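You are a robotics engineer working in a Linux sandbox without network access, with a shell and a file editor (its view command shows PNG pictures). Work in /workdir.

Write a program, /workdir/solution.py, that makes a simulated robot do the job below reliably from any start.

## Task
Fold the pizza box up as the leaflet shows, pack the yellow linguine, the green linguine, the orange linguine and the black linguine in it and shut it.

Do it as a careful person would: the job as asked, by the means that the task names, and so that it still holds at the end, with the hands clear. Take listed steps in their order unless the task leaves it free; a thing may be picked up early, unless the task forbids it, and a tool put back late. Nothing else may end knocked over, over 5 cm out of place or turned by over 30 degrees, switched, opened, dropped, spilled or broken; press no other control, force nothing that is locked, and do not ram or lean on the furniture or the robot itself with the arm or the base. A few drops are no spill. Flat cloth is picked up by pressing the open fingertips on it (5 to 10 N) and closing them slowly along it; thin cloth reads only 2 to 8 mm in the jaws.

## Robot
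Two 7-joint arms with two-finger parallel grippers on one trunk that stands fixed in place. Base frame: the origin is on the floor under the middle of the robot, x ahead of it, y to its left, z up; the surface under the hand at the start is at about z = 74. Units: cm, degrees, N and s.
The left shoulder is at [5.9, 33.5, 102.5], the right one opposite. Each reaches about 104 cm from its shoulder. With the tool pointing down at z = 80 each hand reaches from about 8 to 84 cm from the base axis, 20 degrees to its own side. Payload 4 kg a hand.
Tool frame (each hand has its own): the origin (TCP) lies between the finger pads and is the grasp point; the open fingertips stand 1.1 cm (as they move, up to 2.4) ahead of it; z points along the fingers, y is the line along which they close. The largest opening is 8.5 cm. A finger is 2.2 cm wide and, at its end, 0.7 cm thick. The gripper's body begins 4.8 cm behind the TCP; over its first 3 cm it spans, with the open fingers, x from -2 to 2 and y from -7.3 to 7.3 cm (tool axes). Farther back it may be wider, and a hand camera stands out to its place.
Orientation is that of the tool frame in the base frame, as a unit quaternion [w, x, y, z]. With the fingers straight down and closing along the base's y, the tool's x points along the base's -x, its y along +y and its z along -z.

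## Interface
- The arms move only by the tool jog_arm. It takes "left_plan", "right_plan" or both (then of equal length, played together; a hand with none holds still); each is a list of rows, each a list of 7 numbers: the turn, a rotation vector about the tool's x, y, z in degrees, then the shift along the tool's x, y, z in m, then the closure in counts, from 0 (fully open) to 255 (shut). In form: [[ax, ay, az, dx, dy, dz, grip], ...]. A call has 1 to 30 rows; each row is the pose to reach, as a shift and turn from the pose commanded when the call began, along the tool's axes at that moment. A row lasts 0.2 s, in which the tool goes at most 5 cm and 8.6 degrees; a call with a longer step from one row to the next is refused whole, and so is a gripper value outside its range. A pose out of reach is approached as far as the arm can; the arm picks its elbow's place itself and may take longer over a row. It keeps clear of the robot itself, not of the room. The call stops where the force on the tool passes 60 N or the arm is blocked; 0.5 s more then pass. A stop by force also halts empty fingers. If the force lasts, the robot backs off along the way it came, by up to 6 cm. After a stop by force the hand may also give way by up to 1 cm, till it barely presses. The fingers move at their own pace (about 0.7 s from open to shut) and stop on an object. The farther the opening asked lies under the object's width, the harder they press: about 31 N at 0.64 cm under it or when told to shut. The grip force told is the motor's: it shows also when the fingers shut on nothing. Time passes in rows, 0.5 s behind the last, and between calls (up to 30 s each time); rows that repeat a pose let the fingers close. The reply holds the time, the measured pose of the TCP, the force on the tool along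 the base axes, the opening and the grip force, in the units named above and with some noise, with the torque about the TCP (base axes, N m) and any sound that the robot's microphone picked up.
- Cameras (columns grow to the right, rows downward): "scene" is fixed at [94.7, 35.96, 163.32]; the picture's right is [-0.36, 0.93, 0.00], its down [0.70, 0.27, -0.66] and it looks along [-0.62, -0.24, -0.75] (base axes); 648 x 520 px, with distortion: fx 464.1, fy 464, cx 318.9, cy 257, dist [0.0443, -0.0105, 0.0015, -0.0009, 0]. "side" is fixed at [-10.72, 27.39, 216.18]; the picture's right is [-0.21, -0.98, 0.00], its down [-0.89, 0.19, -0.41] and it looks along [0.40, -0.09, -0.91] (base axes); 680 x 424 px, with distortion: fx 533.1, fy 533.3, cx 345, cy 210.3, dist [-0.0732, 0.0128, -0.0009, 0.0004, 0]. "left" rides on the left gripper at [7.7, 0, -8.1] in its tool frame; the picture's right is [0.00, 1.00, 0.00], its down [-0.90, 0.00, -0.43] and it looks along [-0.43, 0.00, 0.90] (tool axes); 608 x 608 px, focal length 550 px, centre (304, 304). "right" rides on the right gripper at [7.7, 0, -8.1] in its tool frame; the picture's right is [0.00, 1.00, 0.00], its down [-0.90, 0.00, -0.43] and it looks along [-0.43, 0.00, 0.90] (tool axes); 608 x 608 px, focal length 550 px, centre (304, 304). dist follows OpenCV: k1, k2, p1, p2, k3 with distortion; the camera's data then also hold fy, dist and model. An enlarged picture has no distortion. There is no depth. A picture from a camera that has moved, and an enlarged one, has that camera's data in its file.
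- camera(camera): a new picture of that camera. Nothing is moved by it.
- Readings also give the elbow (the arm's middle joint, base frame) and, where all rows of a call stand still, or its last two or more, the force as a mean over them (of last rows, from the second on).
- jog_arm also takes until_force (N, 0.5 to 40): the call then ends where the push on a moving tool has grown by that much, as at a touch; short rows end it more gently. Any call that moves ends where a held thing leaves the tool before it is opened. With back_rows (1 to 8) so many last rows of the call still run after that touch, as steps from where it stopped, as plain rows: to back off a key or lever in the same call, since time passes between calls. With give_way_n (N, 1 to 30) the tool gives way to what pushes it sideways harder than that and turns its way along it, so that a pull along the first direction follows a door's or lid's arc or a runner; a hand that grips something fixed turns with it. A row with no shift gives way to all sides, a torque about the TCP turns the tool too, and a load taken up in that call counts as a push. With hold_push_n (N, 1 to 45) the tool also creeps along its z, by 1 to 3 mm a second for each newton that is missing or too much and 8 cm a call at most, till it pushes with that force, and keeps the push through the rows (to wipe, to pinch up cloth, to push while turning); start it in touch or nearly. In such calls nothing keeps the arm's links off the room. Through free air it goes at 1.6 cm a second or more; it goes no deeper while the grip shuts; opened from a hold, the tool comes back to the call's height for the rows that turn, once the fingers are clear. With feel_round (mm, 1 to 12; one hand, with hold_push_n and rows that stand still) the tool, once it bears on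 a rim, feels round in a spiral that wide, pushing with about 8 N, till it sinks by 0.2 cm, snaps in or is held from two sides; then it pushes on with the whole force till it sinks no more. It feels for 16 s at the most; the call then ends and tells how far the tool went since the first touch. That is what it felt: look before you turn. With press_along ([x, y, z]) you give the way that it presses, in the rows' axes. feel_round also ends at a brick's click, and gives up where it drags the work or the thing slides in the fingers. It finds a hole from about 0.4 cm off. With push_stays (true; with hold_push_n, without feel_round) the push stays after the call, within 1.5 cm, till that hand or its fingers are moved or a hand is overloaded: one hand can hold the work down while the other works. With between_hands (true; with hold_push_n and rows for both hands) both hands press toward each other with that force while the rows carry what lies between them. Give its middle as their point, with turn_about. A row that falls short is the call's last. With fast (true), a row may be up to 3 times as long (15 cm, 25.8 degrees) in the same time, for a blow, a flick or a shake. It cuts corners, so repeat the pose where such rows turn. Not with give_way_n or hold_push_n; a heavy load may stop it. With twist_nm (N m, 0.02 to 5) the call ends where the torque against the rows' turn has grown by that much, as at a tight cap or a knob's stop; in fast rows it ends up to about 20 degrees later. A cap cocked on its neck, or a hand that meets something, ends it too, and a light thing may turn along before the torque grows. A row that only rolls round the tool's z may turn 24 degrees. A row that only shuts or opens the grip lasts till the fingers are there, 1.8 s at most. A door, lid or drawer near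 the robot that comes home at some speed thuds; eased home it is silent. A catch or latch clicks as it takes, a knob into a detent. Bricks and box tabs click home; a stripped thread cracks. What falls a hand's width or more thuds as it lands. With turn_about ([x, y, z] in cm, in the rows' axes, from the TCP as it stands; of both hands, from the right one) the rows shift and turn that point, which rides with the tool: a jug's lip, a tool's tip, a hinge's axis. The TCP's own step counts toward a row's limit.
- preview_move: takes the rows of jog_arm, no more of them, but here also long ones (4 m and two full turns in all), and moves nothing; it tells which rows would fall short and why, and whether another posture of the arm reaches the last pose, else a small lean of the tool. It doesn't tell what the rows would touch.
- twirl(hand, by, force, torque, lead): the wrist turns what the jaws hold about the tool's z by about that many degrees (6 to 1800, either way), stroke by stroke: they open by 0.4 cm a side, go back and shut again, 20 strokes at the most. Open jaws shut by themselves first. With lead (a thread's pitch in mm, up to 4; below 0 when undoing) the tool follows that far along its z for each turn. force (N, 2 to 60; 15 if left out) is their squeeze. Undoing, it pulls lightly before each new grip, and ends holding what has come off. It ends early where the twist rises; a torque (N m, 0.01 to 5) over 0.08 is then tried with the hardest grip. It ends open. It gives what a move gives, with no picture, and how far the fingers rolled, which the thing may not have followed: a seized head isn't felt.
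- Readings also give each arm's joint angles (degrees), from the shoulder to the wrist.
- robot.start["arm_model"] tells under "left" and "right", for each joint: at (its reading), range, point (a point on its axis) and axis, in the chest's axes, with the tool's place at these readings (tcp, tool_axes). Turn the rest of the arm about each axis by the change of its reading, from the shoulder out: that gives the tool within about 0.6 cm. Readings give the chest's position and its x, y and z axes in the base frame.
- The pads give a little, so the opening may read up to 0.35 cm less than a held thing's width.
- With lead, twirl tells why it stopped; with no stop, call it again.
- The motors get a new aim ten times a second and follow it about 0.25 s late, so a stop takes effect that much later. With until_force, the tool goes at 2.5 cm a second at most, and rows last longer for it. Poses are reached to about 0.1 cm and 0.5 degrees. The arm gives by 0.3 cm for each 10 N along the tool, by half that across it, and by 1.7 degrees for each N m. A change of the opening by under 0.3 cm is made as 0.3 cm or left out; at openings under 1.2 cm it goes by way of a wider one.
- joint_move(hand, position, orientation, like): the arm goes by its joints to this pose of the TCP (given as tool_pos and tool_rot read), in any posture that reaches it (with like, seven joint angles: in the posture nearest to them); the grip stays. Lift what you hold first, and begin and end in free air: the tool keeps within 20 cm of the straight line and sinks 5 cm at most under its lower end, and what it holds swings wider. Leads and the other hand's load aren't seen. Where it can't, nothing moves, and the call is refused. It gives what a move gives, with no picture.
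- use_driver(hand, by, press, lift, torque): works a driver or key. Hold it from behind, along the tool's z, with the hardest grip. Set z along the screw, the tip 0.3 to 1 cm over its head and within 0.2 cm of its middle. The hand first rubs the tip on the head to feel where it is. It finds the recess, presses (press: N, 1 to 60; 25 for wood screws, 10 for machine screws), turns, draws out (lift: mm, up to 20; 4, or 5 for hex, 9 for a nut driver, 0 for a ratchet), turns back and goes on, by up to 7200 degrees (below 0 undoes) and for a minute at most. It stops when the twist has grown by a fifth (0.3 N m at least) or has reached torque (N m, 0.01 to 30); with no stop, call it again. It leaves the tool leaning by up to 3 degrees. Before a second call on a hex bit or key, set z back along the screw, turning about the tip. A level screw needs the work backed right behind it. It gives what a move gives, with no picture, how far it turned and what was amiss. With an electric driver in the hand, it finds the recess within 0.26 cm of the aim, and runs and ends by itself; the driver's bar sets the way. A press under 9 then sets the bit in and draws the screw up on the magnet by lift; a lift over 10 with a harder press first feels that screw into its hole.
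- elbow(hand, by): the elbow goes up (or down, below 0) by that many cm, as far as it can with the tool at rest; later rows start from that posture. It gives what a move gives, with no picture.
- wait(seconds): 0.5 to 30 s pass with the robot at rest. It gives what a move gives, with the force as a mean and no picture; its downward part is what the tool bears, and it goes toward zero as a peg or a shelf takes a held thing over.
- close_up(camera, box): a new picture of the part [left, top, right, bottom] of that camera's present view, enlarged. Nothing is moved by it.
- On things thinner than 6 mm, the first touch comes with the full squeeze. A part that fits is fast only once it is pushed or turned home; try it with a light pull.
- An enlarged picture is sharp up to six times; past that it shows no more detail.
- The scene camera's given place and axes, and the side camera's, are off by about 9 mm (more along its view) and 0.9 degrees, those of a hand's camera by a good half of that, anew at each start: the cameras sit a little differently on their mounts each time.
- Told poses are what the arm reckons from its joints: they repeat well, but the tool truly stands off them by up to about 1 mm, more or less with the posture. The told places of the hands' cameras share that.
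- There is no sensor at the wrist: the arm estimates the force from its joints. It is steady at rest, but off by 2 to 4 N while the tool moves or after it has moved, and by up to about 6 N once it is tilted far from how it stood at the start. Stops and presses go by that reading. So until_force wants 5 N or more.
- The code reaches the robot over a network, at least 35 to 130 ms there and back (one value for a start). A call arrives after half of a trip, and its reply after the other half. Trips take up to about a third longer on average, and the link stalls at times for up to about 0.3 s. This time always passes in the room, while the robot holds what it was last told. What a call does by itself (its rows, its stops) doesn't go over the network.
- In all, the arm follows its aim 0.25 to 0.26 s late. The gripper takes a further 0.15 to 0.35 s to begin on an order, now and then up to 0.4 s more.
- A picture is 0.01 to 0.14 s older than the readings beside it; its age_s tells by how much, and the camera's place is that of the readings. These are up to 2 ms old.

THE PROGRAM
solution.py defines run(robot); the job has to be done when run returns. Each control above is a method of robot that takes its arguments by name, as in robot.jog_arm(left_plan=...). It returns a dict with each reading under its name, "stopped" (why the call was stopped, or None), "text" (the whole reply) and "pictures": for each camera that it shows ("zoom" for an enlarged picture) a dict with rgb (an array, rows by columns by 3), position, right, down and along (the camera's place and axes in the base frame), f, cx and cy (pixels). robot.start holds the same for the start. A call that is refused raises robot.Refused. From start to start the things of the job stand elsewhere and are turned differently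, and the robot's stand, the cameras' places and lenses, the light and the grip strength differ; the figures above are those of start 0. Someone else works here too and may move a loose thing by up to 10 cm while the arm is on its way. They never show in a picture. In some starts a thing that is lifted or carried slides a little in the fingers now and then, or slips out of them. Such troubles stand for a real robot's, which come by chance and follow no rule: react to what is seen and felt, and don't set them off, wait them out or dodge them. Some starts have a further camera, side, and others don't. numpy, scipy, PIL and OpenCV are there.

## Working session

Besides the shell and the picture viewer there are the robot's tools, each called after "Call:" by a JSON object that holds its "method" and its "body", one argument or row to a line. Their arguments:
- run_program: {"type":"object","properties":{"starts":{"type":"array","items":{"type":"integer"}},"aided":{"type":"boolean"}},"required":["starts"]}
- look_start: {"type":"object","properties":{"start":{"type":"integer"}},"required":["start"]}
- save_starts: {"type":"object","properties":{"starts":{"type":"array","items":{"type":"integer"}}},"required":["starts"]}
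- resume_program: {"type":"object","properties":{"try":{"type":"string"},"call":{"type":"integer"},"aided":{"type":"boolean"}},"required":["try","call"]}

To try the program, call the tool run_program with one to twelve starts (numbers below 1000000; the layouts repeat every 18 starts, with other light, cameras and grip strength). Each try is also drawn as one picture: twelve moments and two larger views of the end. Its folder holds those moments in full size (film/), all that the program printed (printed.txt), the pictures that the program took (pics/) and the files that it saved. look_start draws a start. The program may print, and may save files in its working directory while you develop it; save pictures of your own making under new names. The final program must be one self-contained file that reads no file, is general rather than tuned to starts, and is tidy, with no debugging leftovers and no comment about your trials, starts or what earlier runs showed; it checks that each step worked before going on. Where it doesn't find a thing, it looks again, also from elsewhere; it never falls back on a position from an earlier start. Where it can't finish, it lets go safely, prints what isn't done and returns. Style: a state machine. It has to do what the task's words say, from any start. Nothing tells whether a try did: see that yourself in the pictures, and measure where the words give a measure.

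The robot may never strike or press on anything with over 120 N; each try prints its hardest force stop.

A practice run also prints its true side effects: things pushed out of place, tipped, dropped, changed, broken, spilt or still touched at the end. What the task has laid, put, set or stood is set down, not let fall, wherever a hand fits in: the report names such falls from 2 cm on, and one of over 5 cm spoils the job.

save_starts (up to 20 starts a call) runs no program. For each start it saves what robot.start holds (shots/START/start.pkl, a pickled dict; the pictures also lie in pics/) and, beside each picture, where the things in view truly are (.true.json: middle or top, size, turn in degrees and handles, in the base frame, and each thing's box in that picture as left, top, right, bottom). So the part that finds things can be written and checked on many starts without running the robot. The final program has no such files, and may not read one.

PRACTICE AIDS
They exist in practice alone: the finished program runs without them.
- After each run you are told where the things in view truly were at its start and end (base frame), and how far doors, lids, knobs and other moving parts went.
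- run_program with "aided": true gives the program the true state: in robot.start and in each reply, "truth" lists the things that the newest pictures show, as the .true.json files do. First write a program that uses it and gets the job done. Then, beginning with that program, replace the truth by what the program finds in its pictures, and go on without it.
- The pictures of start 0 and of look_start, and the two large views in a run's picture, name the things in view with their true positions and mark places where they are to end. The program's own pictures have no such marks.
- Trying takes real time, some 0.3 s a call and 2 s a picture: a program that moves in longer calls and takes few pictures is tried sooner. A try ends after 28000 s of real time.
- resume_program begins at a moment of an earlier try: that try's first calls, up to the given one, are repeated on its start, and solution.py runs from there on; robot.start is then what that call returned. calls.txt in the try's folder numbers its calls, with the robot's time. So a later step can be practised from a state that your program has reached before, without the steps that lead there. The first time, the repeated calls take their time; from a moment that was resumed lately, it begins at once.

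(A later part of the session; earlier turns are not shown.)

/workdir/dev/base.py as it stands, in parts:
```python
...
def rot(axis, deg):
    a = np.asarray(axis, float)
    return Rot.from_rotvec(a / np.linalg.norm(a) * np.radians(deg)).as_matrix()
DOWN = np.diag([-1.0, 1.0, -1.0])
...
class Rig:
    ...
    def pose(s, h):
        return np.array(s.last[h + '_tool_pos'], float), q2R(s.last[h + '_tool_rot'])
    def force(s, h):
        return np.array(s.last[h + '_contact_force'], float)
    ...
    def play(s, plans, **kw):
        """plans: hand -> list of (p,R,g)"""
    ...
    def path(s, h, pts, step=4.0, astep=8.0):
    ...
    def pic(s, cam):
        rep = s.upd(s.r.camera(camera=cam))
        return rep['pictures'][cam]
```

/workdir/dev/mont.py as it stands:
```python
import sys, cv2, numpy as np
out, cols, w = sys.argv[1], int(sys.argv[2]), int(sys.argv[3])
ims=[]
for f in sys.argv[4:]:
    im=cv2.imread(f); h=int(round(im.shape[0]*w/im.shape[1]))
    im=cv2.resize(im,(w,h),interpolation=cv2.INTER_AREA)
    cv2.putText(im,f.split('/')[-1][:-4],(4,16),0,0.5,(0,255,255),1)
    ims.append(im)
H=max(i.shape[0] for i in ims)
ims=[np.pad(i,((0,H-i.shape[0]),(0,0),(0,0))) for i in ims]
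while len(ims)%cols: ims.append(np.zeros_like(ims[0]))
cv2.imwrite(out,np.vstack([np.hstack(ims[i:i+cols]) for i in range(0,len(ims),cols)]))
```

View /workdir/m.jpg

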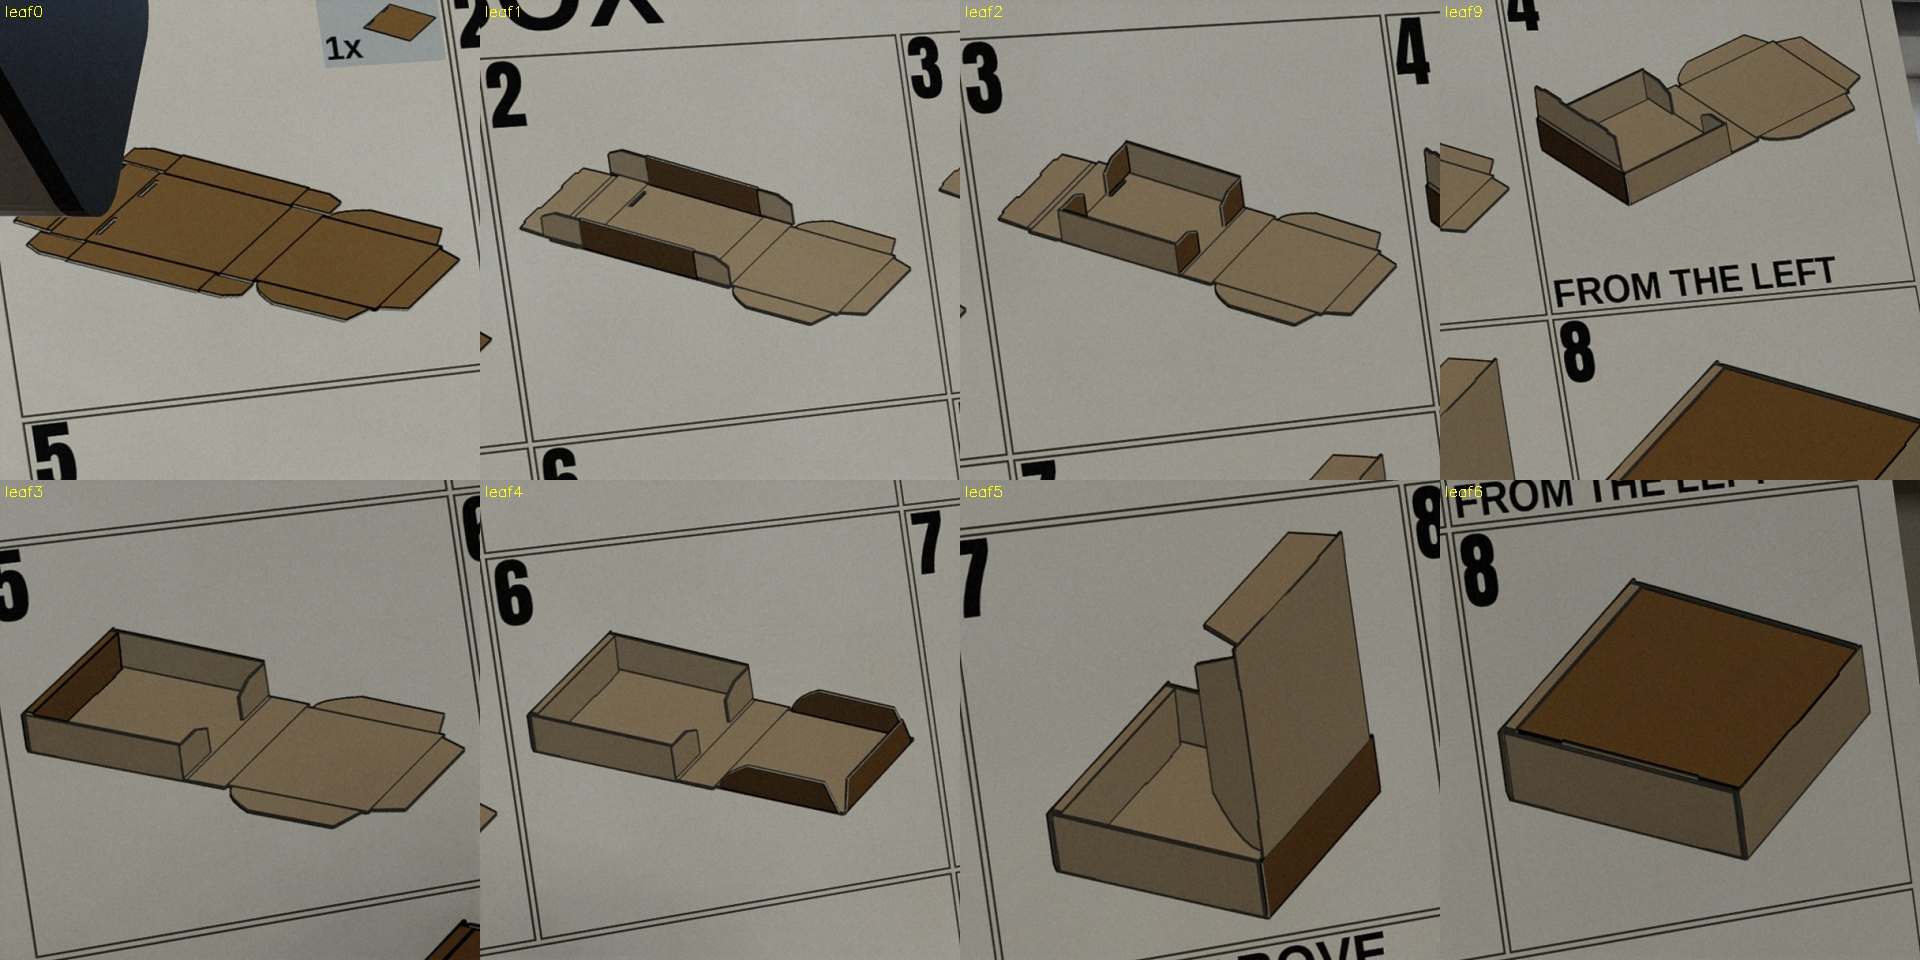

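```bash
cd /workdir; R=runs/003_start15; cat > dev/ortho.py <<'EOF'
import numpy as np, cv2, json, sys
def load(f):
    d=json.load(open(f[:-4]+'.json')); 
    for k in ('position','right','down','along'): d[k]=np.array(d[k])
    d['rgb']=cv2.imread(f)[:,:,::-1]; return d
def proj(p,P):
    d=P-p['position']; z=d@p['along']
    return np.stack([p['cx']+p['f']*(d@p['right'])/z, p['cy']+p['f']*(d@p['down'])/z],-1)
def ortho(p,c,ex,ey,xr,yr,z,s):
    u=np.arange(xr[0],xr[1],1/s); v=np.arange(yr[0],yr[1],1/s)
    U,V=np.meshgrid(u,v)
    P=np.array([c[0],c[1],z])+U[...,None]*ex+V[...,None]*ey
    m=proj(p,P).astype(np.float32)-0.5
    return cv2.remap(p['rgb'],m[...,0],m[...,1],cv2.INTER_CUBIC)
EOF
python3 - <<'EOF'
import sys; sys.path.insert(0,'dev')
from ortho import *
a=np.radians(1.3)
ex=np.array([-np.sin(a),np.cos(a),0]); ey=np.array([np.cos(a),np.sin(a),0])
s=32
A=ortho(load('runs/002_start15/pics/011_right.png'),(44.5,-15.8),ex,ey,(-14,20),(-14,14),74.3,s)
B=ortho(load('runs/002_start15/pics/013_right.png'),(44.5,-15.8),ex,ey,(-35,-14),(-14,14),74.3,s)
im=np.hstack([B,A])[:,:,::-1].copy()
for x in range(-35,20):
    cv2.line(im,((x+35)*s,0),((x+35)*s,12 if x%5 else 25),(0,0,255),1)
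    if x%5==0: cv2.putText(im,str(x),((x+35)*s+2,38),0,0.5,(0,0,255),1)
for y in range(-14,14):
    cv2.line(im,(0,(y+14)*s),(12 if y%5 else 25,(y+14)*s),(0,0,255),1)
cv2.imwrite('m.jpg',im)
EOF
python3 dev/mont.py m2.jpg 4 480 $R/pics/0{18,20,22,24,19,21,23,25}_zoom.png;  python3 dev/mont.py m3.jpg 2 608 $R/pics/027_left.png $R/pics/028_right.png
```

```text
(no output)
```

View /workdir/m.jpg

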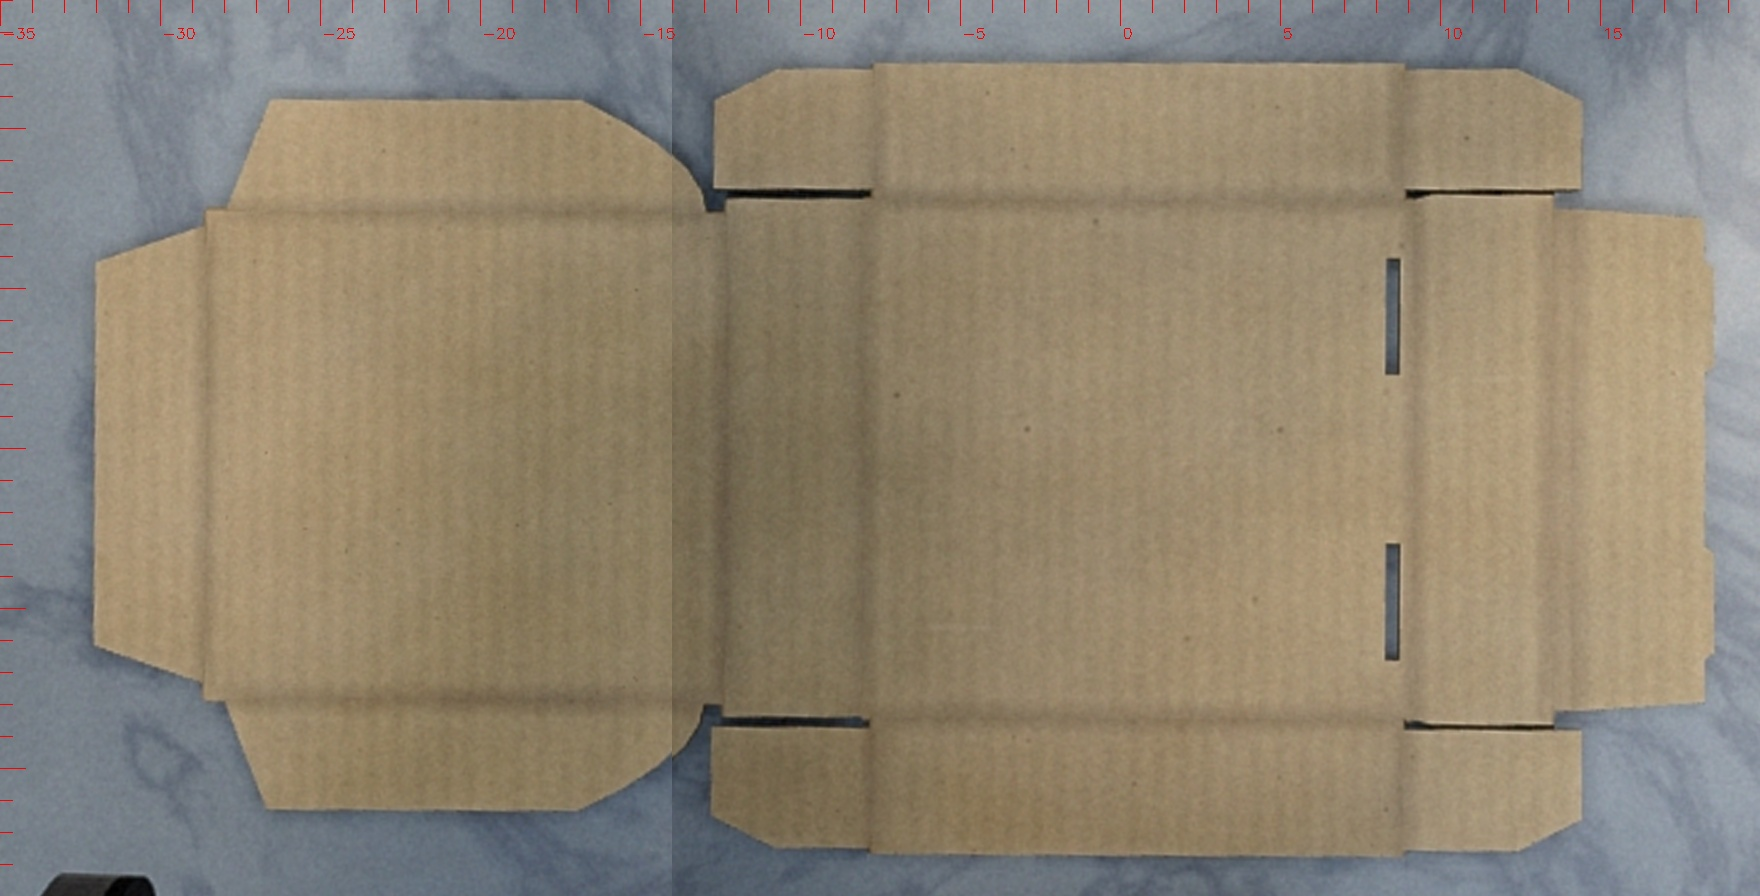

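View /workdir/m3.jpg

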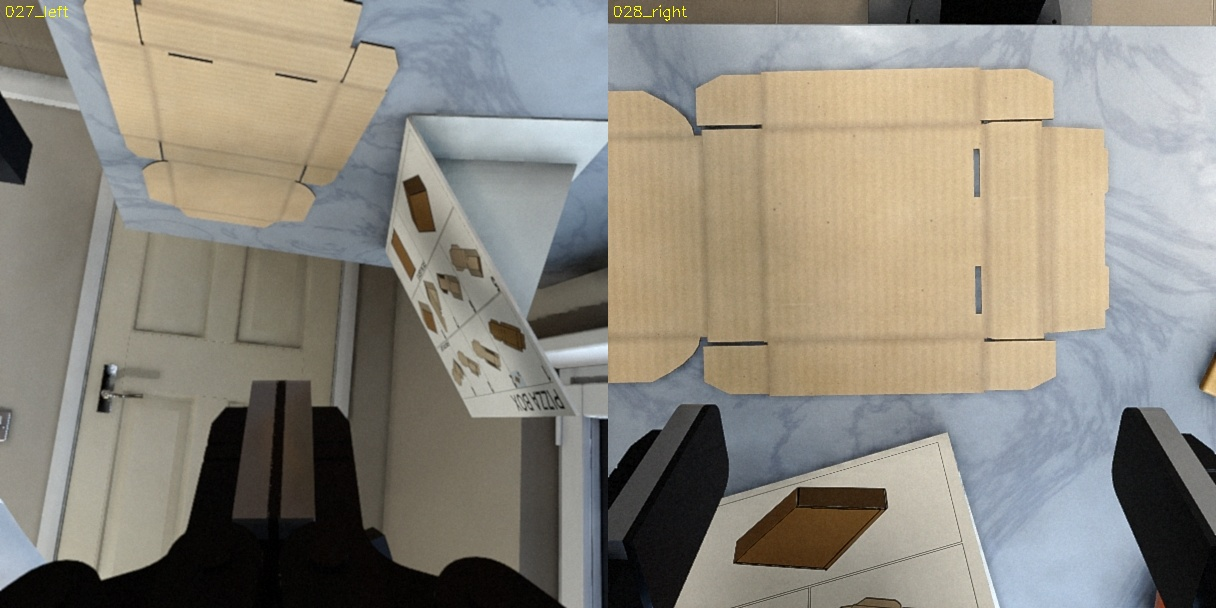

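```bash
cd /workdir; python3 - <<'EOF'
import pickle, numpy as np, cv2, json, glob
def proj(p,P):
    d=P-p['position']; z=d@p['along']; x=(d@p['right'])/z; y=(d@p['down'])/z
    if 'dist' in p:
        k1,k2,p1,p2,k3=p['dist']; r2=x*x+y*y; f=1+k1*r2+k2*r2*r2
        x,y=x*f+2*p1*x*y+p2*(r2+2*x*x), y*f+p1*(r2+2*y*y)+2*p2*x*y
    return np.stack([p['cx']+p['f']*x, p['cy']+p.get('fy',p['f'])*y],-1)
ims=[]
S=3
for i in range(18):
    s=pickle.load(open(f'shots/{i}/start.pkl','rb'))
    th={}
    for f in glob.glob(f'shots/{i}/pics/*.true.json'):
        for t in json.load(open(f))['things']: th[t['name']]=t
    print(i, th['pizza box']['centre'][:2], (th['pizza box']['yaw']+360)%360-180, [(n,th[n]['centre'][:2],th[n].get('yaw')) for n in ('press piston','pizza box leaflet','pasta nest board') if n in th], s['pictures']['scene']['dist'].round(2), s['pictures']['scene']['model'], 'side' in s['pictures'])
    p=s['pictures']['scene']
    Yg,Xg=np.meshgrid(np.arange(50,-75,-1/S),np.arange(100,10,-1/S))
    m=proj(p,np.stack([Xg,Yg,np.full_like(Xg,74)],-1)).astype(np.float32)
    im=cv2.remap(p['rgb'][:,:,::-1],m[...,0],m[...,1],1).copy()
    for x in range(20,100,20): cv2.line(im,(0,(100-x)*S),(999,(100-x)*S),(0,255,0),1)
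    for y in range(-60,50,20): cv2.line(im,((50-y)*S,0),((50-y)*S,999),(0,255,0) if y else (0,0,255),1)
    cv2.putText(im,str(i),(5,20),0,.7,(0,0,255),2)
    ims.append(im)
ims+= [ims[0]*0]*2
cv2.imwrite('m.jpg',np.vstack([np.hstack(ims[k:k+5]) for k in range(0,20,5)]))
EOF
```

```text
0 [38.1, -6.5] 13.0 [('press piston', [50.5, 47.5], 90.0)] [ 0.04 -0.01  0.   -0.    0.  ] radial True
1 [50.5, -24.3] 7.0 [('press piston', [65.5, 32.5], 90.0), ('pasta nest board', [47.2, 13.1], 118.0)] [ 0.04 -0.01  0.   -0.    0.  ] radial True
2 [47.7, -26.6] -28.0 [('press piston', [60.5, 27.5], 90.0), ('pasta nest board', [45.6, 7.8], 48.0)] [ 0.04 -0.01  0.   -0.    0.  ] radial True
3 [51.9, -17.5] -24.0 [('press piston', [65.5, 37.5], 90.0), ('pasta nest board', [58.0, 16.7], -100.0)] [ 0.04 -0.01  0.   -0.    0.  ] radial True
4 [37.6, -21.1] -17.0 [('pizza box leaflet', [73.2, -34.9], -77.0), ('pasta nest board', [46.7, 11.0], 47.0)] [ 0.04 -0.01  0.   -0.    0.  ] radial True
5 [62.4, -21.8] -23.0 [('pasta nest board', [56.2, 10.0], 13.0)] [ 0.04 -0.01  0.   -0.    0.  ] radial True
6 [56.4, -7.6] -11.0 [('press piston', [60.5, 47.5], 90.0), ('pasta nest board', [50.4, 28.6], 130.0)] [ 0.04 -0.01  0.   -0.    0.  ] radial True
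7 [44.9, -14.1] -13.0 [('press piston', [55.5, 37.5], 90.0), ('pizza box leaflet', [73.3, -29.0], -102.0), ('pasta nest board', [38.8, 20.8], -129.0)] [ 0.04 -0.01  0.   -0.    0.  ] radial True
8 [51.5, -4.1] 20.0 [('press piston', [60.5, 42.5], 90.0), ('pasta nest board', [48.1, 27.1], -168.0)] [ 0.04 -0.01  0.   -0.    0.  ] radial True
9 [44.9, -19.9] -19.0 [('pasta nest board', [44.0, 11.3], 142.0)] [ 0.04 -0.01  0.   -0.    0.  ] radial True
10 [43.6, -15.9] 22.0 [('press piston', [60.5, 37.5], 90.0), ('pasta nest board', [44.8, 19.8], -152.0)] [ 0.04 -0.01  0.   -0.    0.  ] radial True
11 [46.4, -16.9] -2.0 [('press piston', [55.5, 37.5], 90.0), ('pasta nest board', [37.7, 14.5], 157.0)] [ 0.04 -0.01  0.   -0.    0.  ] radial True
12 [41.1, -21.6] -7.0 [('pasta nest board', [54.4, 14.1], 76.0)] [ 0.04 -0.01  0.   -0.    0.  ] radial True
13 [34.5, -23.0] 0.0 [('press piston', [50.5, 32.5], 90.0), ('pasta nest board', [33.0, 15.9], 103.0)] [ 0.04 -0.01  0.   -0.    0.  ] radial True
14 [40.3, -22.3] 16.0 [('pizza box leaflet', [72.1, -27.4], -71.0), ('pasta nest board', [39.8, 15.9], -74.0)] [ 0.04 -0.01  0.   -0.    0.  ] radial True
15 [44.5, -15.8] 1.0 [('pizza box leaflet', [75.2, -27.2], -73.0), ('pasta nest board', [51.9, 20.2], 66.0)] [ 0.04 -0.01  0.   -0.    0.  ] radial True
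16 [57.2, -24.3] -24.0 [('press piston', [60.5, 37.5], 90.0), ('pasta nest board', [52.4, 8.3], 94.0)] [ 0.04 -0.01  0.   -0.    0.  ] radial True
17 [39.8, -17.9] -10.0 [('pizza box leaflet', [65.7, -29.7], -98.0)] [ 0.04 -0.01  0.   -0.    0.  ] radial True
```

View /workdir/m.jpg

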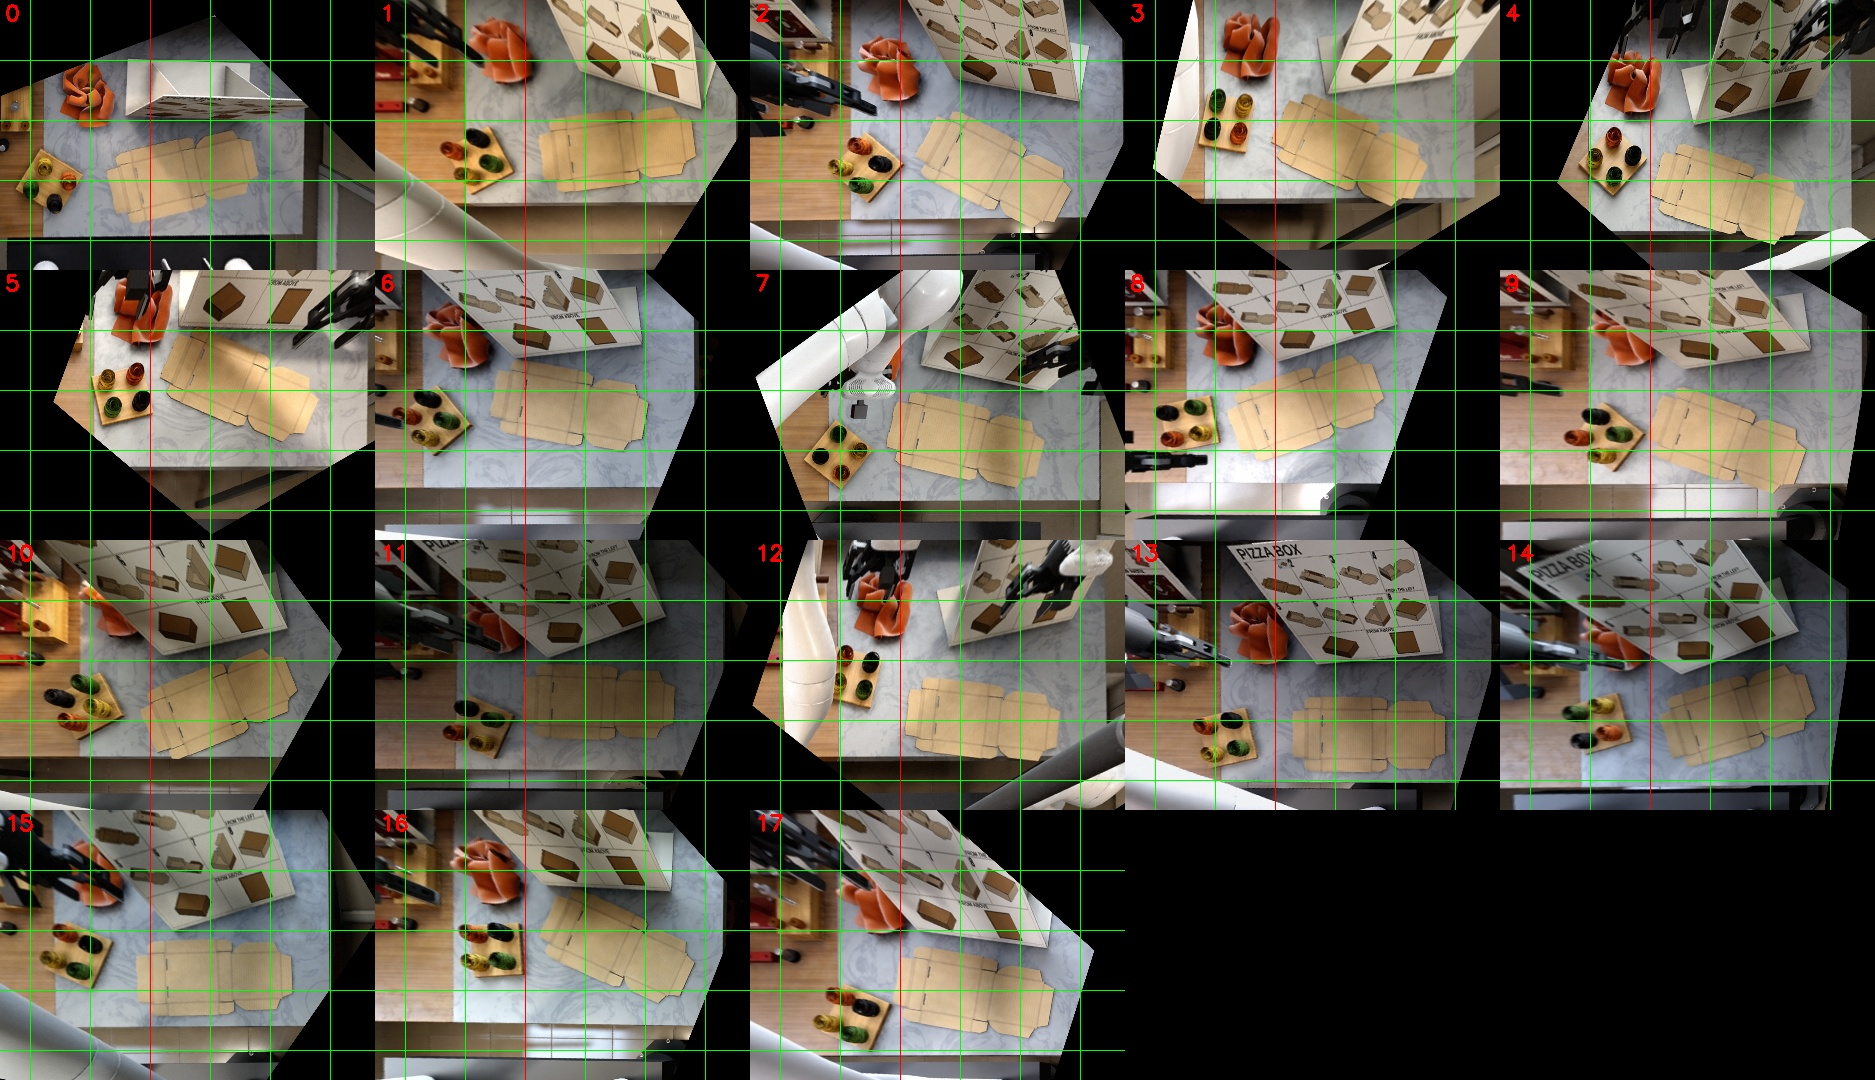

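```bash
cd /workdir; cat >> dev/base.py <<'EOF'

def ori(cam_az, lean_az=0.0, lean=0.0):
    """tool pointing down with its camera toward cam_az, then the wrist leant by lean toward lean_az"""
    a = np.radians(lean_az)
    return rot([-np.sin(a), np.cos(a), 0], lean) @ rot(Z, cam_az - 180) @ DOWN
TIP = 2.42
def tip_tcp(R, tip):
    """TCP for closed fingers whose end face's middle is over tip[:2] and whose lowest corner is at tip[2]"""
    drop = 1.1 * abs(R[2, 0]) + 0.75 * abs(R[2, 1])
    return np.asarray(tip, float) + Z * drop - R[:, 2] * TIP
class Dev(Rig):
    def __init__(s, robot):
        super().__init__(robot)
        s.T = {}
        s.note()
        s.n = 0
    def note(s):
        for t in s.last.get('truth', []):
            if 'pizza box' in t['name']: s.T[t['name'][10:]] = t
    def upd(s, rep):
        super().upd(rep); s.note(); return rep
    def frame(s):
        b = s.T['']
        s.c = np.array([b['centre'][0], b['centre'][1], 74.0]); s.psi = (b['yaw'] + 360) % 360 - 180
        s.RB = rot(Z, s.psi)
    def W(s, p): return s.c + s.RB @ np.asarray(p, float)
    def B(s, p): return s.RB.T @ (np.asarray(p, float) - s.c)
    def st(s, tag='', hands=('left', 'right')):
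        ab = lambda n: ''.join(w[0] for w in n.split()).upper()
        seen = {t['name'][10:]: t for t in s.last.get('truth', []) if 'pizza box' in t['name']}
        o = f"{tag:10s} t={s.last['time']:.0f} " + ' '.join(f"{ab(n)}={t['now']:.0f}" for n, t in sorted(seen.items()) if 'now' in t)
        if '' in seen: o += f" box={seen['']['centre']},{seen['']['yaw']},{seen['']['tilt']}"
        for h in hands:
            p, R = s.pose(h)
            o += f" | {h[0]} {np.round(s.B(p + R[:, 2] * TIP), 2).tolist()} F={np.round(s.RB.T @ s.force(h), 1).tolist()} w={s.last[h + '_grip_width']}"
        print(o)
    def tipw(s, tip, R, g=None):
        R = s.RB @ R
        return (tip_tcp(R, s.W(tip)), R, g)
    def tgo(s, h, pts, step=4.0, astep=8.0, **kw):
        return s.play({h: s.path(h, [s.tipw(*w) for w in pts], step, astep)}, **kw)
    def zoom(s, cam, p, r=15, name=None):
        c = s.r.start['pictures'].get(cam) if cam in ('scene', 'side') else None
        if c is None: c = s.pic(cam)
        d = np.asarray(p) - c['position']; z = d @ c['along']
        u, v = c['cx'] + c['f'] * (d @ c['right']) / z, c['cy'] + c['f'] * (d @ c['down']) / z
        k = c['f'] * r / z
        H, Wd = c['rgb'].shape[:2]
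        box = [int(max(0, u - k)), int(max(0, v - k)), int(min(Wd, u + k)), int(min(H, v + k))]
        z = s.upd(s.r.close_up(camera=cam, box=box))['pictures']['zoom']
        s.n += 1
        cv2.imwrite(f'z{s.n:02d}_{name or cam}.png', z['rgb'][:, :, ::-1])
        return z
EOF
cat > dev/e1.py <<'EOF'
def run(robot):
    g = Dev(robot); g.frame(); g.psi = 1.3; g.RB = rot(Z, 1.3)
    RL = ori(180, 90, 35); RR = ori(180, 0, 0)
    g.tgo('right', [((-13.6, -4, 12), RR, 255)]); g.st('R over')
    g.tgo('left', [((0, 6, 8), RL, 255), ((0, 6, 1), RL)]); g.st('L over')
    print(g.last['left_joint angles'], g.last['right_joint angles'])
    rep = g.tgo('left', [((0, 6, -0.5), RL)], step=0.1, until_force=5); g.st('L touch'); print(rep['text'][:200])
    p, R = g.cmd['left']
    rep = g.play({'left': [(p, R, 255)] * 8}, hold_push_n=15, push_stays=True); g.st('L push'); print(rep['text'][:300])
    g.tgo('right', [((-14.5, -4, 0.8), RR)]); g.st('R low')
    rep = g.tgo('right', [((-14.5, -4, -0.7), RR)], step=0.06, until_force=5); g.st('R touch')
    g.zoom('scene', g.W((-8, -2, 6)), 14); g.st('pic')
    p, R = g.pose('right'); z0 = g.B(p + R[:, 2] * TIP)[2]
    g.tgo('right', [((-14.5, -4, 0.1), RR)]); g.st('R up')
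    rep = g.tgo('right', [((-12.5, -4, 0.1), RR)], step=0.08, until_force=5); g.st('R edge')
    for th in (5, 10, 15, 20, 30, 40, 50, 60):
        a = np.radians(th); L = 4.2
        g.tgo('right', [((-8.15 - L * np.cos(a) - 1.1, -4, 0.1 + L * np.sin(a) * 0.95), RR)], step=0.2); g.st(f'arc {th}')
    g.zoom('scene', g.W((-8, -2, 6)), 14); g.st('pic')
EOF
cat dev/base.py dev/e1.py > solution.py
```

```text
(no output)
```

Call:
{"method": "run_program", "body": {
  "starts": [15],
  "aided": true
}}

```text
start 15: the program ran to its end; ended at 30 s after 18 calls; force stops 0; side effects: pizza box is still touched; picture: runs/004_start15/film.png
truly, at the start (base frame, cm): pizza box middle [44.5, -15.8, 74.1], turned -179.0 degrees; linguine middle [49.5, 26.0, 76.5], turned -114.0 degrees; pizza box inside top [44.6, -15.9, 74.3], turned -179.0 degrees; linguine middle [46.0, 18.2, 76.5], turned -44.0 degrees; linguine middle [57.9, 22.2, 76.5], turned 26.0 degrees; linguine middle [54.3, 14.4, 76.5], turned 96.0 degrees; pizza box left side middle [54.9, -15.5, 74.1], turned to 0.0 degrees (shut 90.0, open 0.0); pizza box left back ear middle [55.1, -26.3, 74.1], turned to 0.0 degrees (shut 90.0, open 0.0); pasta nest board middle [51.9, 20.2, 74.5], turned 66.0 degrees; pizza box back wall middle [44.8, -26.6, 74.1], turned to -0.0 degrees (shut 90.0, open 0.0); pizza box left front ear middle [54.6, -4.5, 74.1], turned to -0.0 degrees (shut 90.0, open 0.0); pizza box front wall middle [44.3, -4.9, 74.1], turned to -0.0 degrees (shut 90.0, open 0.0); pizza box leaflet middle [75.2, -27.2, 87.3], turned -73.0 degrees; pizza box wall top middle [44.2, -2.5, 74.1], turned to -0.0 degrees (shut 90.0, open 0.0); pizza box right side middle [34.2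, -16.0, 74.1], turned to 0.0 degrees (shut 90.0, open 0.0); pizza box inner wall middle [44.2, 0.0, 74.1], turned to 0.0 degrees (shut 90.0, open 0.0)
truly, at the end (base frame, cm): pizza box middle [44.7, -16.2, 74.1], turned -178.0 degrees; linguine middle [49.5, 26.0, 76.5], turned -114.0 degrees; pizza box inside top [44.7, -16.3, 74.3], turned -178.0 degrees; linguine middle [46.0, 18.2, 76.5], turned -44.0 degrees; linguine middle [57.9, 22.2, 76.5], turned 26.0 degrees; linguine middle [54.3, 14.4, 76.5], turned 96.0 degrees; pizza box front wall middle [44.4, -5.3, 74.1], turned to 0.0 degrees (shut 90.0, open 0.0); pizza box wall top middle [44.3, -2.9, 74.2], turned to -0.0 degrees (shut 90.0, open 0.0); pizza box right side middle [34.4, -16.5, 74.1], turned to 0.0 degrees (shut 90.0, open 0.0); pizza box inner wall middle [44.2, -0.4, 74.2], turned to -0.0 degrees (shut 90.0, open 0.0); pizza box right back ear middle [34.7, -27.2, 74.2], turned to 0.0 degrees (shut 90.0, open 0.0); pizza box left front ear middle [54.6, -4.8, 74.2], turned to 0.0 degrees (shut 90.0, open 0.0); pizza box right front ear middle [34.1, -5.4, 74.2], turned to 0.0 degrees (shut 90.0, open 0.0); pizza box left side middle [55.0, -15.9, 74.2], turned to 0.0 degrees (shut 90.0, open 0.0); pizza box back wall middle [45.0, -27.0, 74.1], turned to 0.0 degrees (shut 90.0, open 0.0); pizza box right lid wing middle [36.0, -37.8, 74.2], turned to 0.0 degrees (shut 90.0, open 0.0)
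truly, parts that move: pizza box left side turns from 90 (shut) to 0 (open) degrees: 0 at the start, 0 to 0 on the way, 0 at the end; pizza box left back ear turns from 90 (shut) to 0 (open) degrees: 0 at the start, 0 to 0 on the way, 0 at the end; pizza box back wall turns from 90 (shut) to 0 (open) degrees: -0 at the start, -0 to -0 on the way, 0 at the end; pizza box left front ear turns from 90 (shut) to 0 (open) degrees: -0 at the start, -0 to -0 on the way, 0 at the end; pizza box front wall turns from 90 (shut) to 0 (open) degrees: -0 at the start, -0 to -0 on the way, 0 at the end; pizza box wall top turns from 90 (shut) to 0 (open) degrees: -0 at the start, -0 to -0 on the way, -0 at the end; pizza box right side turns from 90 (shut) to 0 (open) degrees: 0 at the start, 0 to 0 on the way, 0 at the end; pizza box inner wall turns from 90 (shut) to 0 (open) degrees: 0 at the start, 0 to 0 on the way, -0 at the end
2, 5.59, 0.48] F=[0.7, 8.6, 11.0] w=0.0 | r [-14.52, -3.99, -0.04] F=[0.9, 0.1, 1.0] w=0.0
R up       t=16 BW=0 FW=0 IW=-0 LFE=0 LS=0 RBE=0 RFE=0 RLW=-0 RS=0 WT=-0 box=[44.6, -16.1, 74.1],-179.0,0 | l [0.12, 5.59, 0.48] F=[0.6, 8.6, 11.0] w=0.0 | r [-14.54, -3.95, 0.11] F=[0.9, -0.3, 1.0] w=0.0
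STOP stopped in row 18 (right hand): the force on the tool changed by as much as was asked; the commanded pose now lies on the row's line, as far along as the tool got
R edge     t=21 BW=0 FW=0 IW=-0 LFE=0 LS=0 RBE=0 RFE=0 RLW=0 RS=0 WT=-0 box=[44.7, -16.2, 74.1],-178.0,0 | l [0.15, 5.53, 0.47] F=[0.7, 8.2, 12.2] w=0.0 | r [-13.36, -4.02, 0.1] F=[-1.4, -0.7, 1.5] w=0.0
arc 5      t=22 BW=0 FW=0 IW=-0 LFE=0 LS=0 RBE=0 RFE=0 RLW=0 RS=0 WT=-0 box=[44.7, -16.2, 74.1],-178.0,0 | l [0.15, 5.53, 0.47] F=[0.7, 8.4, 12.1] w=0.0 | r [-13.47, -3.97, 0.45] F=[0.1, -0.1, 1.5] w=0.0
arc 10     t=23 BW=0 FW=0 IW=-0 LFE=0 LS=0 RBE=0 RFE=0 RLW=0 RS=0 WT=-0 box=[44.7, -16.2, 74.1],-178.0,0 | l [0.15, 5.53, 0.47] F=[0.7, 8.1, 12.1] w=0.0 | r [-13.38, -3.99, 0.81] F=[1.2, 1.1, 1.0] w=0.0
arc 15     t=24 BW=0 FW=0 IW=-0 LFE=0 LS=0 RBE=0 RFE=0 RLW=0 RS=0 WT=-0 box=[44.7, -16.2, 74.1],-178.0,0 | l [0.15, 5.52, 0.47] F=[0.8, 8.0, 11.9] w=0.0 | r [-13.39, -3.94, 1.1] F=[1.2, 1.0, -0.7] w=0.0
arc 20     t=25 BW=0 FW=0 IW=-0 LFE=0 LS=0 RBE=0 RFE=0 RLW=0 RS=0 WT=-0 box=[44.7, -16.2, 74.1],-178.0,0 | l [0.15, 5.52, 0.47] F=[0.4, 8.9, 12.7] w=0.0 | r [-13.19, -4.03, 1.44] F=[-0.0, -0.4, 1.2] w=0.0
arc 30     t=26 BW=0 FW=0 IW=-0 LFE=0 LS=0 RBE=0 RFE=0 RLW=0 RS=0 WT=-0 box=[44.7, -16.2, 74.1],-178.0,0 | l [0.15, 5.52, 0.47] F=[0.7, 7.9, 11.7] w=0.0 | r [-12.86, -3.98, 2.12] F=[-2.3, -0.4, 0.4] w=0.0
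arc 40     t=28 BW=0 FW=0 IW=-0 LFE=0 LS=0 RBE=0 RFE=0 RLW=0 RS=0 WT=-0 box=[44.7, -16.2, 74.1],-178.0,0 | l [0.15, 5.51, 0.47] F=[0.7, 8.1, 11.8] w=0.0 | r [-12.45, -3.95, 2.59] F=[0.4, 1.2, 0.1] w=0.0
arc 50     t=29 BW=0 FW=0 IW=-0 LFE=0 LS=0 RBE=0 RFE=0 RLW=0 RS=0 WT=-0 box=[44.7, -16.2, 74.1],-178.0,0 | l [0.15, 5.51, 0.47] F=[0.9, 8.0, 11.8] w=0.0 | r [-12.0, -3.96, 3.18] F=[-0.9, 1.0, 1.0] w=0.0
arc 60     t=30 BW=0 FW=0 IW=-0 LFE=0 LS=0 RBE=0 RFE=0 RLW=0 RS=0 WT=-0 box=[44.7, -16.2, 74.1],-178.0,0 | l [0.15, 5.51, 0.47] F=[0.9, 7.9, 11.8] w=0.0 | r [-11.37, -3.97, 3.57] F=[0.1, 0.3, 1.2] w=0.0
pic        t=30 BW=0 FW=0 IW=-0 LFE=0 LS=0 RBE=0 RFE=0 RLW=0 RS=0 WT=-0 box=[44.7, -16.2, 74.1],-178.0,0 | l [0.15, 5.51, 0.47] F=[0.9, 7.9, 11.8] w=0.0 | r [-11.37, -3.97, 3.57] F=[0.1, 0.3, 1.2] w=0.0
```

```bash
cd /workdir; R=$(ls -d runs/* | tail -1); cat $R/printed.txt; python3 dev/mont.py m.jpg 2 650 $R/z*.png
```

```text
R over     t=2 BW=-0 FW=-0 IW=0 LS=0 L=0 RBE=0 RFE=-0 RLW=0 RS=0 WT=-0 box=[44.5, -15.8, 74.1],-179.0,0 | l [3.96, 42.12, 26.93] F=[0.5, 0.1, 0.0] w=8.51 | r [-13.65, -4.03, 12.06] F=[-0.8, -1.0, 1.5] w=0.0
L over     t=5 BW=-0 FW=-0 IW=0 LBE=0 LFE=-0 LS=0 RBE=0 RFE=-0 RS=0 WT=-0 box=[44.5, -15.8, 74.1],-179.0,0 | l [-0.05, 6.03, 1.4] F=[0.1, 2.7, 1.9] w=0.0 | r [-13.63, -4.02, 12.06] F=[-0.2, -0.2, 0.4] w=0.0
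[4.4, 57.6, -43.6, 105.3, 30.7, 9.3, 123.5] [-9.2, 16.1, -43.1, 128.4, 16.5, 41.0, 136.0]
STOP stopped in row 12 (left hand): the force on the tool changed by as much as was asked; the commanded pose now lies on the row's line, as far along as the tool got
L touch    t=8 BW=0 FW=0 IW=0 LBE=0 LFE=0 LS=0 RBE=0 RFE=0 RS=0 WT=0 box=[44.5, -15.8, 74.1],-179.0,0 | l [0.07, 6.0, 0.57] F=[1.0, 4.4, 2.8] w=0.0 | r [-13.63, -4.01, 12.05] F=[-0.3, -0.2, 0.7] w=0.0
time: 8.1
left_tool_pos: [44.41, -8.42, 76.56]
left_tool_rot: [0.002, -0.011, 0.954, -0.299]
left_contact_force: [0.9, 4.4, 2.8]
left_torque: [-0.13, 0.03, -0.04]
left_grip_width: 0.0
left_finger_forc
L push     t=10 BW=0 FW=0 IW=-0 LBE=0 LFE=0 LS=0 RBE=0 RFE=0 RS=0 WT=-0 box=[44.6, -16.1, 74.1],-179.0,0 | l [0.12, 5.63, 0.47] F=[0.7, 9.4, 11.5] w=0.0 | r [-13.64, -4.01, 12.06] F=[-0.4, -0.2, 0.7] w=0.0
time: 10.3
left_tool_pos: [44.46, -8.78, 76.45]
left_tool_rot: [0.005, -0.009, 0.954, -0.301]
left_contact_force: [0.5, 9.4, 11.5]
left_mean force: [0.45, 8.35, 9.82]
left_still pressing with: 15
left_torque: [-0.25, 0.09, -0.13]
left_grip_width: 0.0
left_finger_force: 32.2
left_joint angles: [5.7, 
R low      t=12 BW=0 FW=0 IW=-0 LFE=0 LS=0 RBE=0 RFE=0 RLW=0 RS=0 WT=-0 box=[44.6, -16.1, 74.1],-179.0,0 | l [0.12, 5.61, 0.47] F=[0.8, 8.4, 10.7] w=0.0 | r [-14.52, -3.98, 0.86] F=[0.4, 0.1, 0.4] w=0.0
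STOP stopped in row 17 (right hand): the force on the tool changed by as much as was asked; the commanded pose now lies on the row's line, as far along as the tool got
R touch    t=15 BW=0 FW=0 IW=-0 LFE=0 LS=0 RBE=0 RFE=0 RLW=-0 RS=0 WT=-0 box=[44.6, -16.1, 74.1],-179.0,0 | l [0.12, 5.59, 0.48] F=[0.7, 8.6, 11.0] w=0.0 | r [-14.52, -3.99, -0.04] F=[0.9, 0.1, 1.0] w=0.0
pic        t=15 BW=0 FW=0 IW=-0 LFE=0 LS=0 RBE=0 RFE=0 RLW=-0 RS=0 WT=-0 box=[44.6, -16.1, 74.1],-179.0,0 | l [0.12, 5.59, 0.48] F=[0.7, 8.6, 11.0] w=0.0 | r [-14.52, -3.99, -0.04] F=[0.9, 0.1, 1.0] w=0.0
R up       t=16 BW=0 FW=0 IW=-0 LFE=0 LS=0 RBE=0 RFE=0 RLW=-0 RS=0 WT=-0 box=[44.6, -16.1, 74.1],-179.0,0 | l [0.12, 5.59, 0.48] F=[0.6, 8.6, 11.0] w=0.0 | r [-14.54, -3.95, 0.11] F=[0.9, -0.3, 1.0] w=0.0
STOP stopped in row 18 (right hand): the force on the tool changed by as much as was asked; the commanded pose now lies on the row's line, as far along as the tool got
R edge     t=21 BW=0 FW=0 IW=-0 LFE=0 LS=0 RBE=0 RFE=0 RLW=0 RS=0 WT=-0 box=[44.7, -16.2, 74.1],-178.0,0 | l [0.15, 5.53, 0.47] F=[0.7, 8.2, 12.2] w=0.0 | r [-13.36, -4.02, 0.1] F=[-1.4, -0.7, 1.5] w=0.0
arc 5      t=22 BW=0 FW=0 IW=-0 LFE=0 LS=0 RBE=0 RFE=0 RLW=0 RS=0 WT=-0 box=[44.7, -16.2, 74.1],-178.0,0 | l [0.15, 5.53, 0.47] F=[0.7, 8.4, 12.1] w=0.0 | r [-13.47, -3.97, 0.45] F=[0.1, -0.1, 1.5] w=0.0
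arc 10     t=23 BW=0 FW=0 IW=-0 LFE=0 LS=0 RBE=0 RFE=0 RLW=0 RS=0 WT=-0 box=[44.7, -16.2, 74.1],-178.0,0 | l [0.15, 5.53, 0.47] F=[0.7, 8.1, 12.1] w=0.0 | r [-13.38, -3.99, 0.81] F=[1.2, 1.1, 1.0] w=0.0
arc 15     t=24 BW=0 FW=0 IW=-0 LFE=0 LS=0 RBE=0 RFE=0 RLW=0 RS=0 WT=-0 box=[44.7, -16.2, 74.1],-178.0,0 | l [0.15, 5.52, 0.47] F=[0.8, 8.0, 11.9] w=0.0 | r [-13.39, -3.94, 1.1] F=[1.2, 1.0, -0.7] w=0.0
arc 20     t=25 BW=0 FW=0 IW=-0 LFE=0 LS=0 RBE=0 RFE=0 RLW=0 RS=0 WT=-0 box=[44.7, -16.2, 74.1],-178.0,0 | l [0.15, 5.52, 0.47] F=[0.4, 8.9, 12.7] w=0.0 | r [-13.19, -4.03, 1.44] F=[-0.0, -0.4, 1.2] w=0.0
arc 30     t=26 BW=0 FW=0 IW=-0 LFE=0 LS=0 RBE=0 RFE=0 RLW=0 RS=0 WT=-0 box=[44.7, -16.2, 74.1],-178.0,0 | l [0.15, 5.52, 0.47] F=[0.7, 7.9, 11.7] w=0.0 | r [-12.86, -3.98, 2.12] F=[-2.3, -0.4, 0.4] w=0.0
arc 40     t=28 BW=0 FW=0 IW=-0 LFE=0 LS=0 RBE=0 RFE=0 RLW=0 RS=0 WT=-0 box=[44.7, -16.2, 74.1],-178.0,0 | l [0.15, 5.51, 0.47] F=[0.7, 8.1, 11.8] w=0.0 | r [-12.45, -3.95, 2.59] F=[0.4, 1.2, 0.1] w=0.0
arc 50     t=29 BW=0 FW=0 IW=-0 LFE=0 LS=0 RBE=0 RFE=0 RLW=0 RS=0 WT=-0 box=[44.7, -16.2, 74.1],-178.0,0 | l [0.15, 5.51, 0.47] F=[0.9, 8.0, 11.8] w=0.0 | r [-12.0, -3.96, 3.18] F=[-0.9, 1.0, 1.0] w=0.0
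arc 60     t=30 BW=0 FW=0 IW=-0 LFE=0 LS=0 RBE=0 RFE=0 RLW=0 RS=0 WT=-0 box=[44.7, -16.2, 74.1],-178.0,0 | l [0.15, 5.51, 0.47] F=[0.9, 7.9, 11.8] w=0.0 | r [-11.37, -3.97, 3.57] F=[0.1, 0.3, 1.2] w=0.0
pic        t=30 BW=0 FW=0 IW=-0 LFE=0 LS=0 RBE=0 RFE=0 RLW=0 RS=0 WT=-0 box=[44.7, -16.2, 74.1],-178.0,0 | l [0.15, 5.51, 0.47] F=[0.9, 7.9, 11.8] w=0.0 | r [-11.37, -3.97, 3.57] F=[0.1, 0.3, 1.2] w=0.0
```

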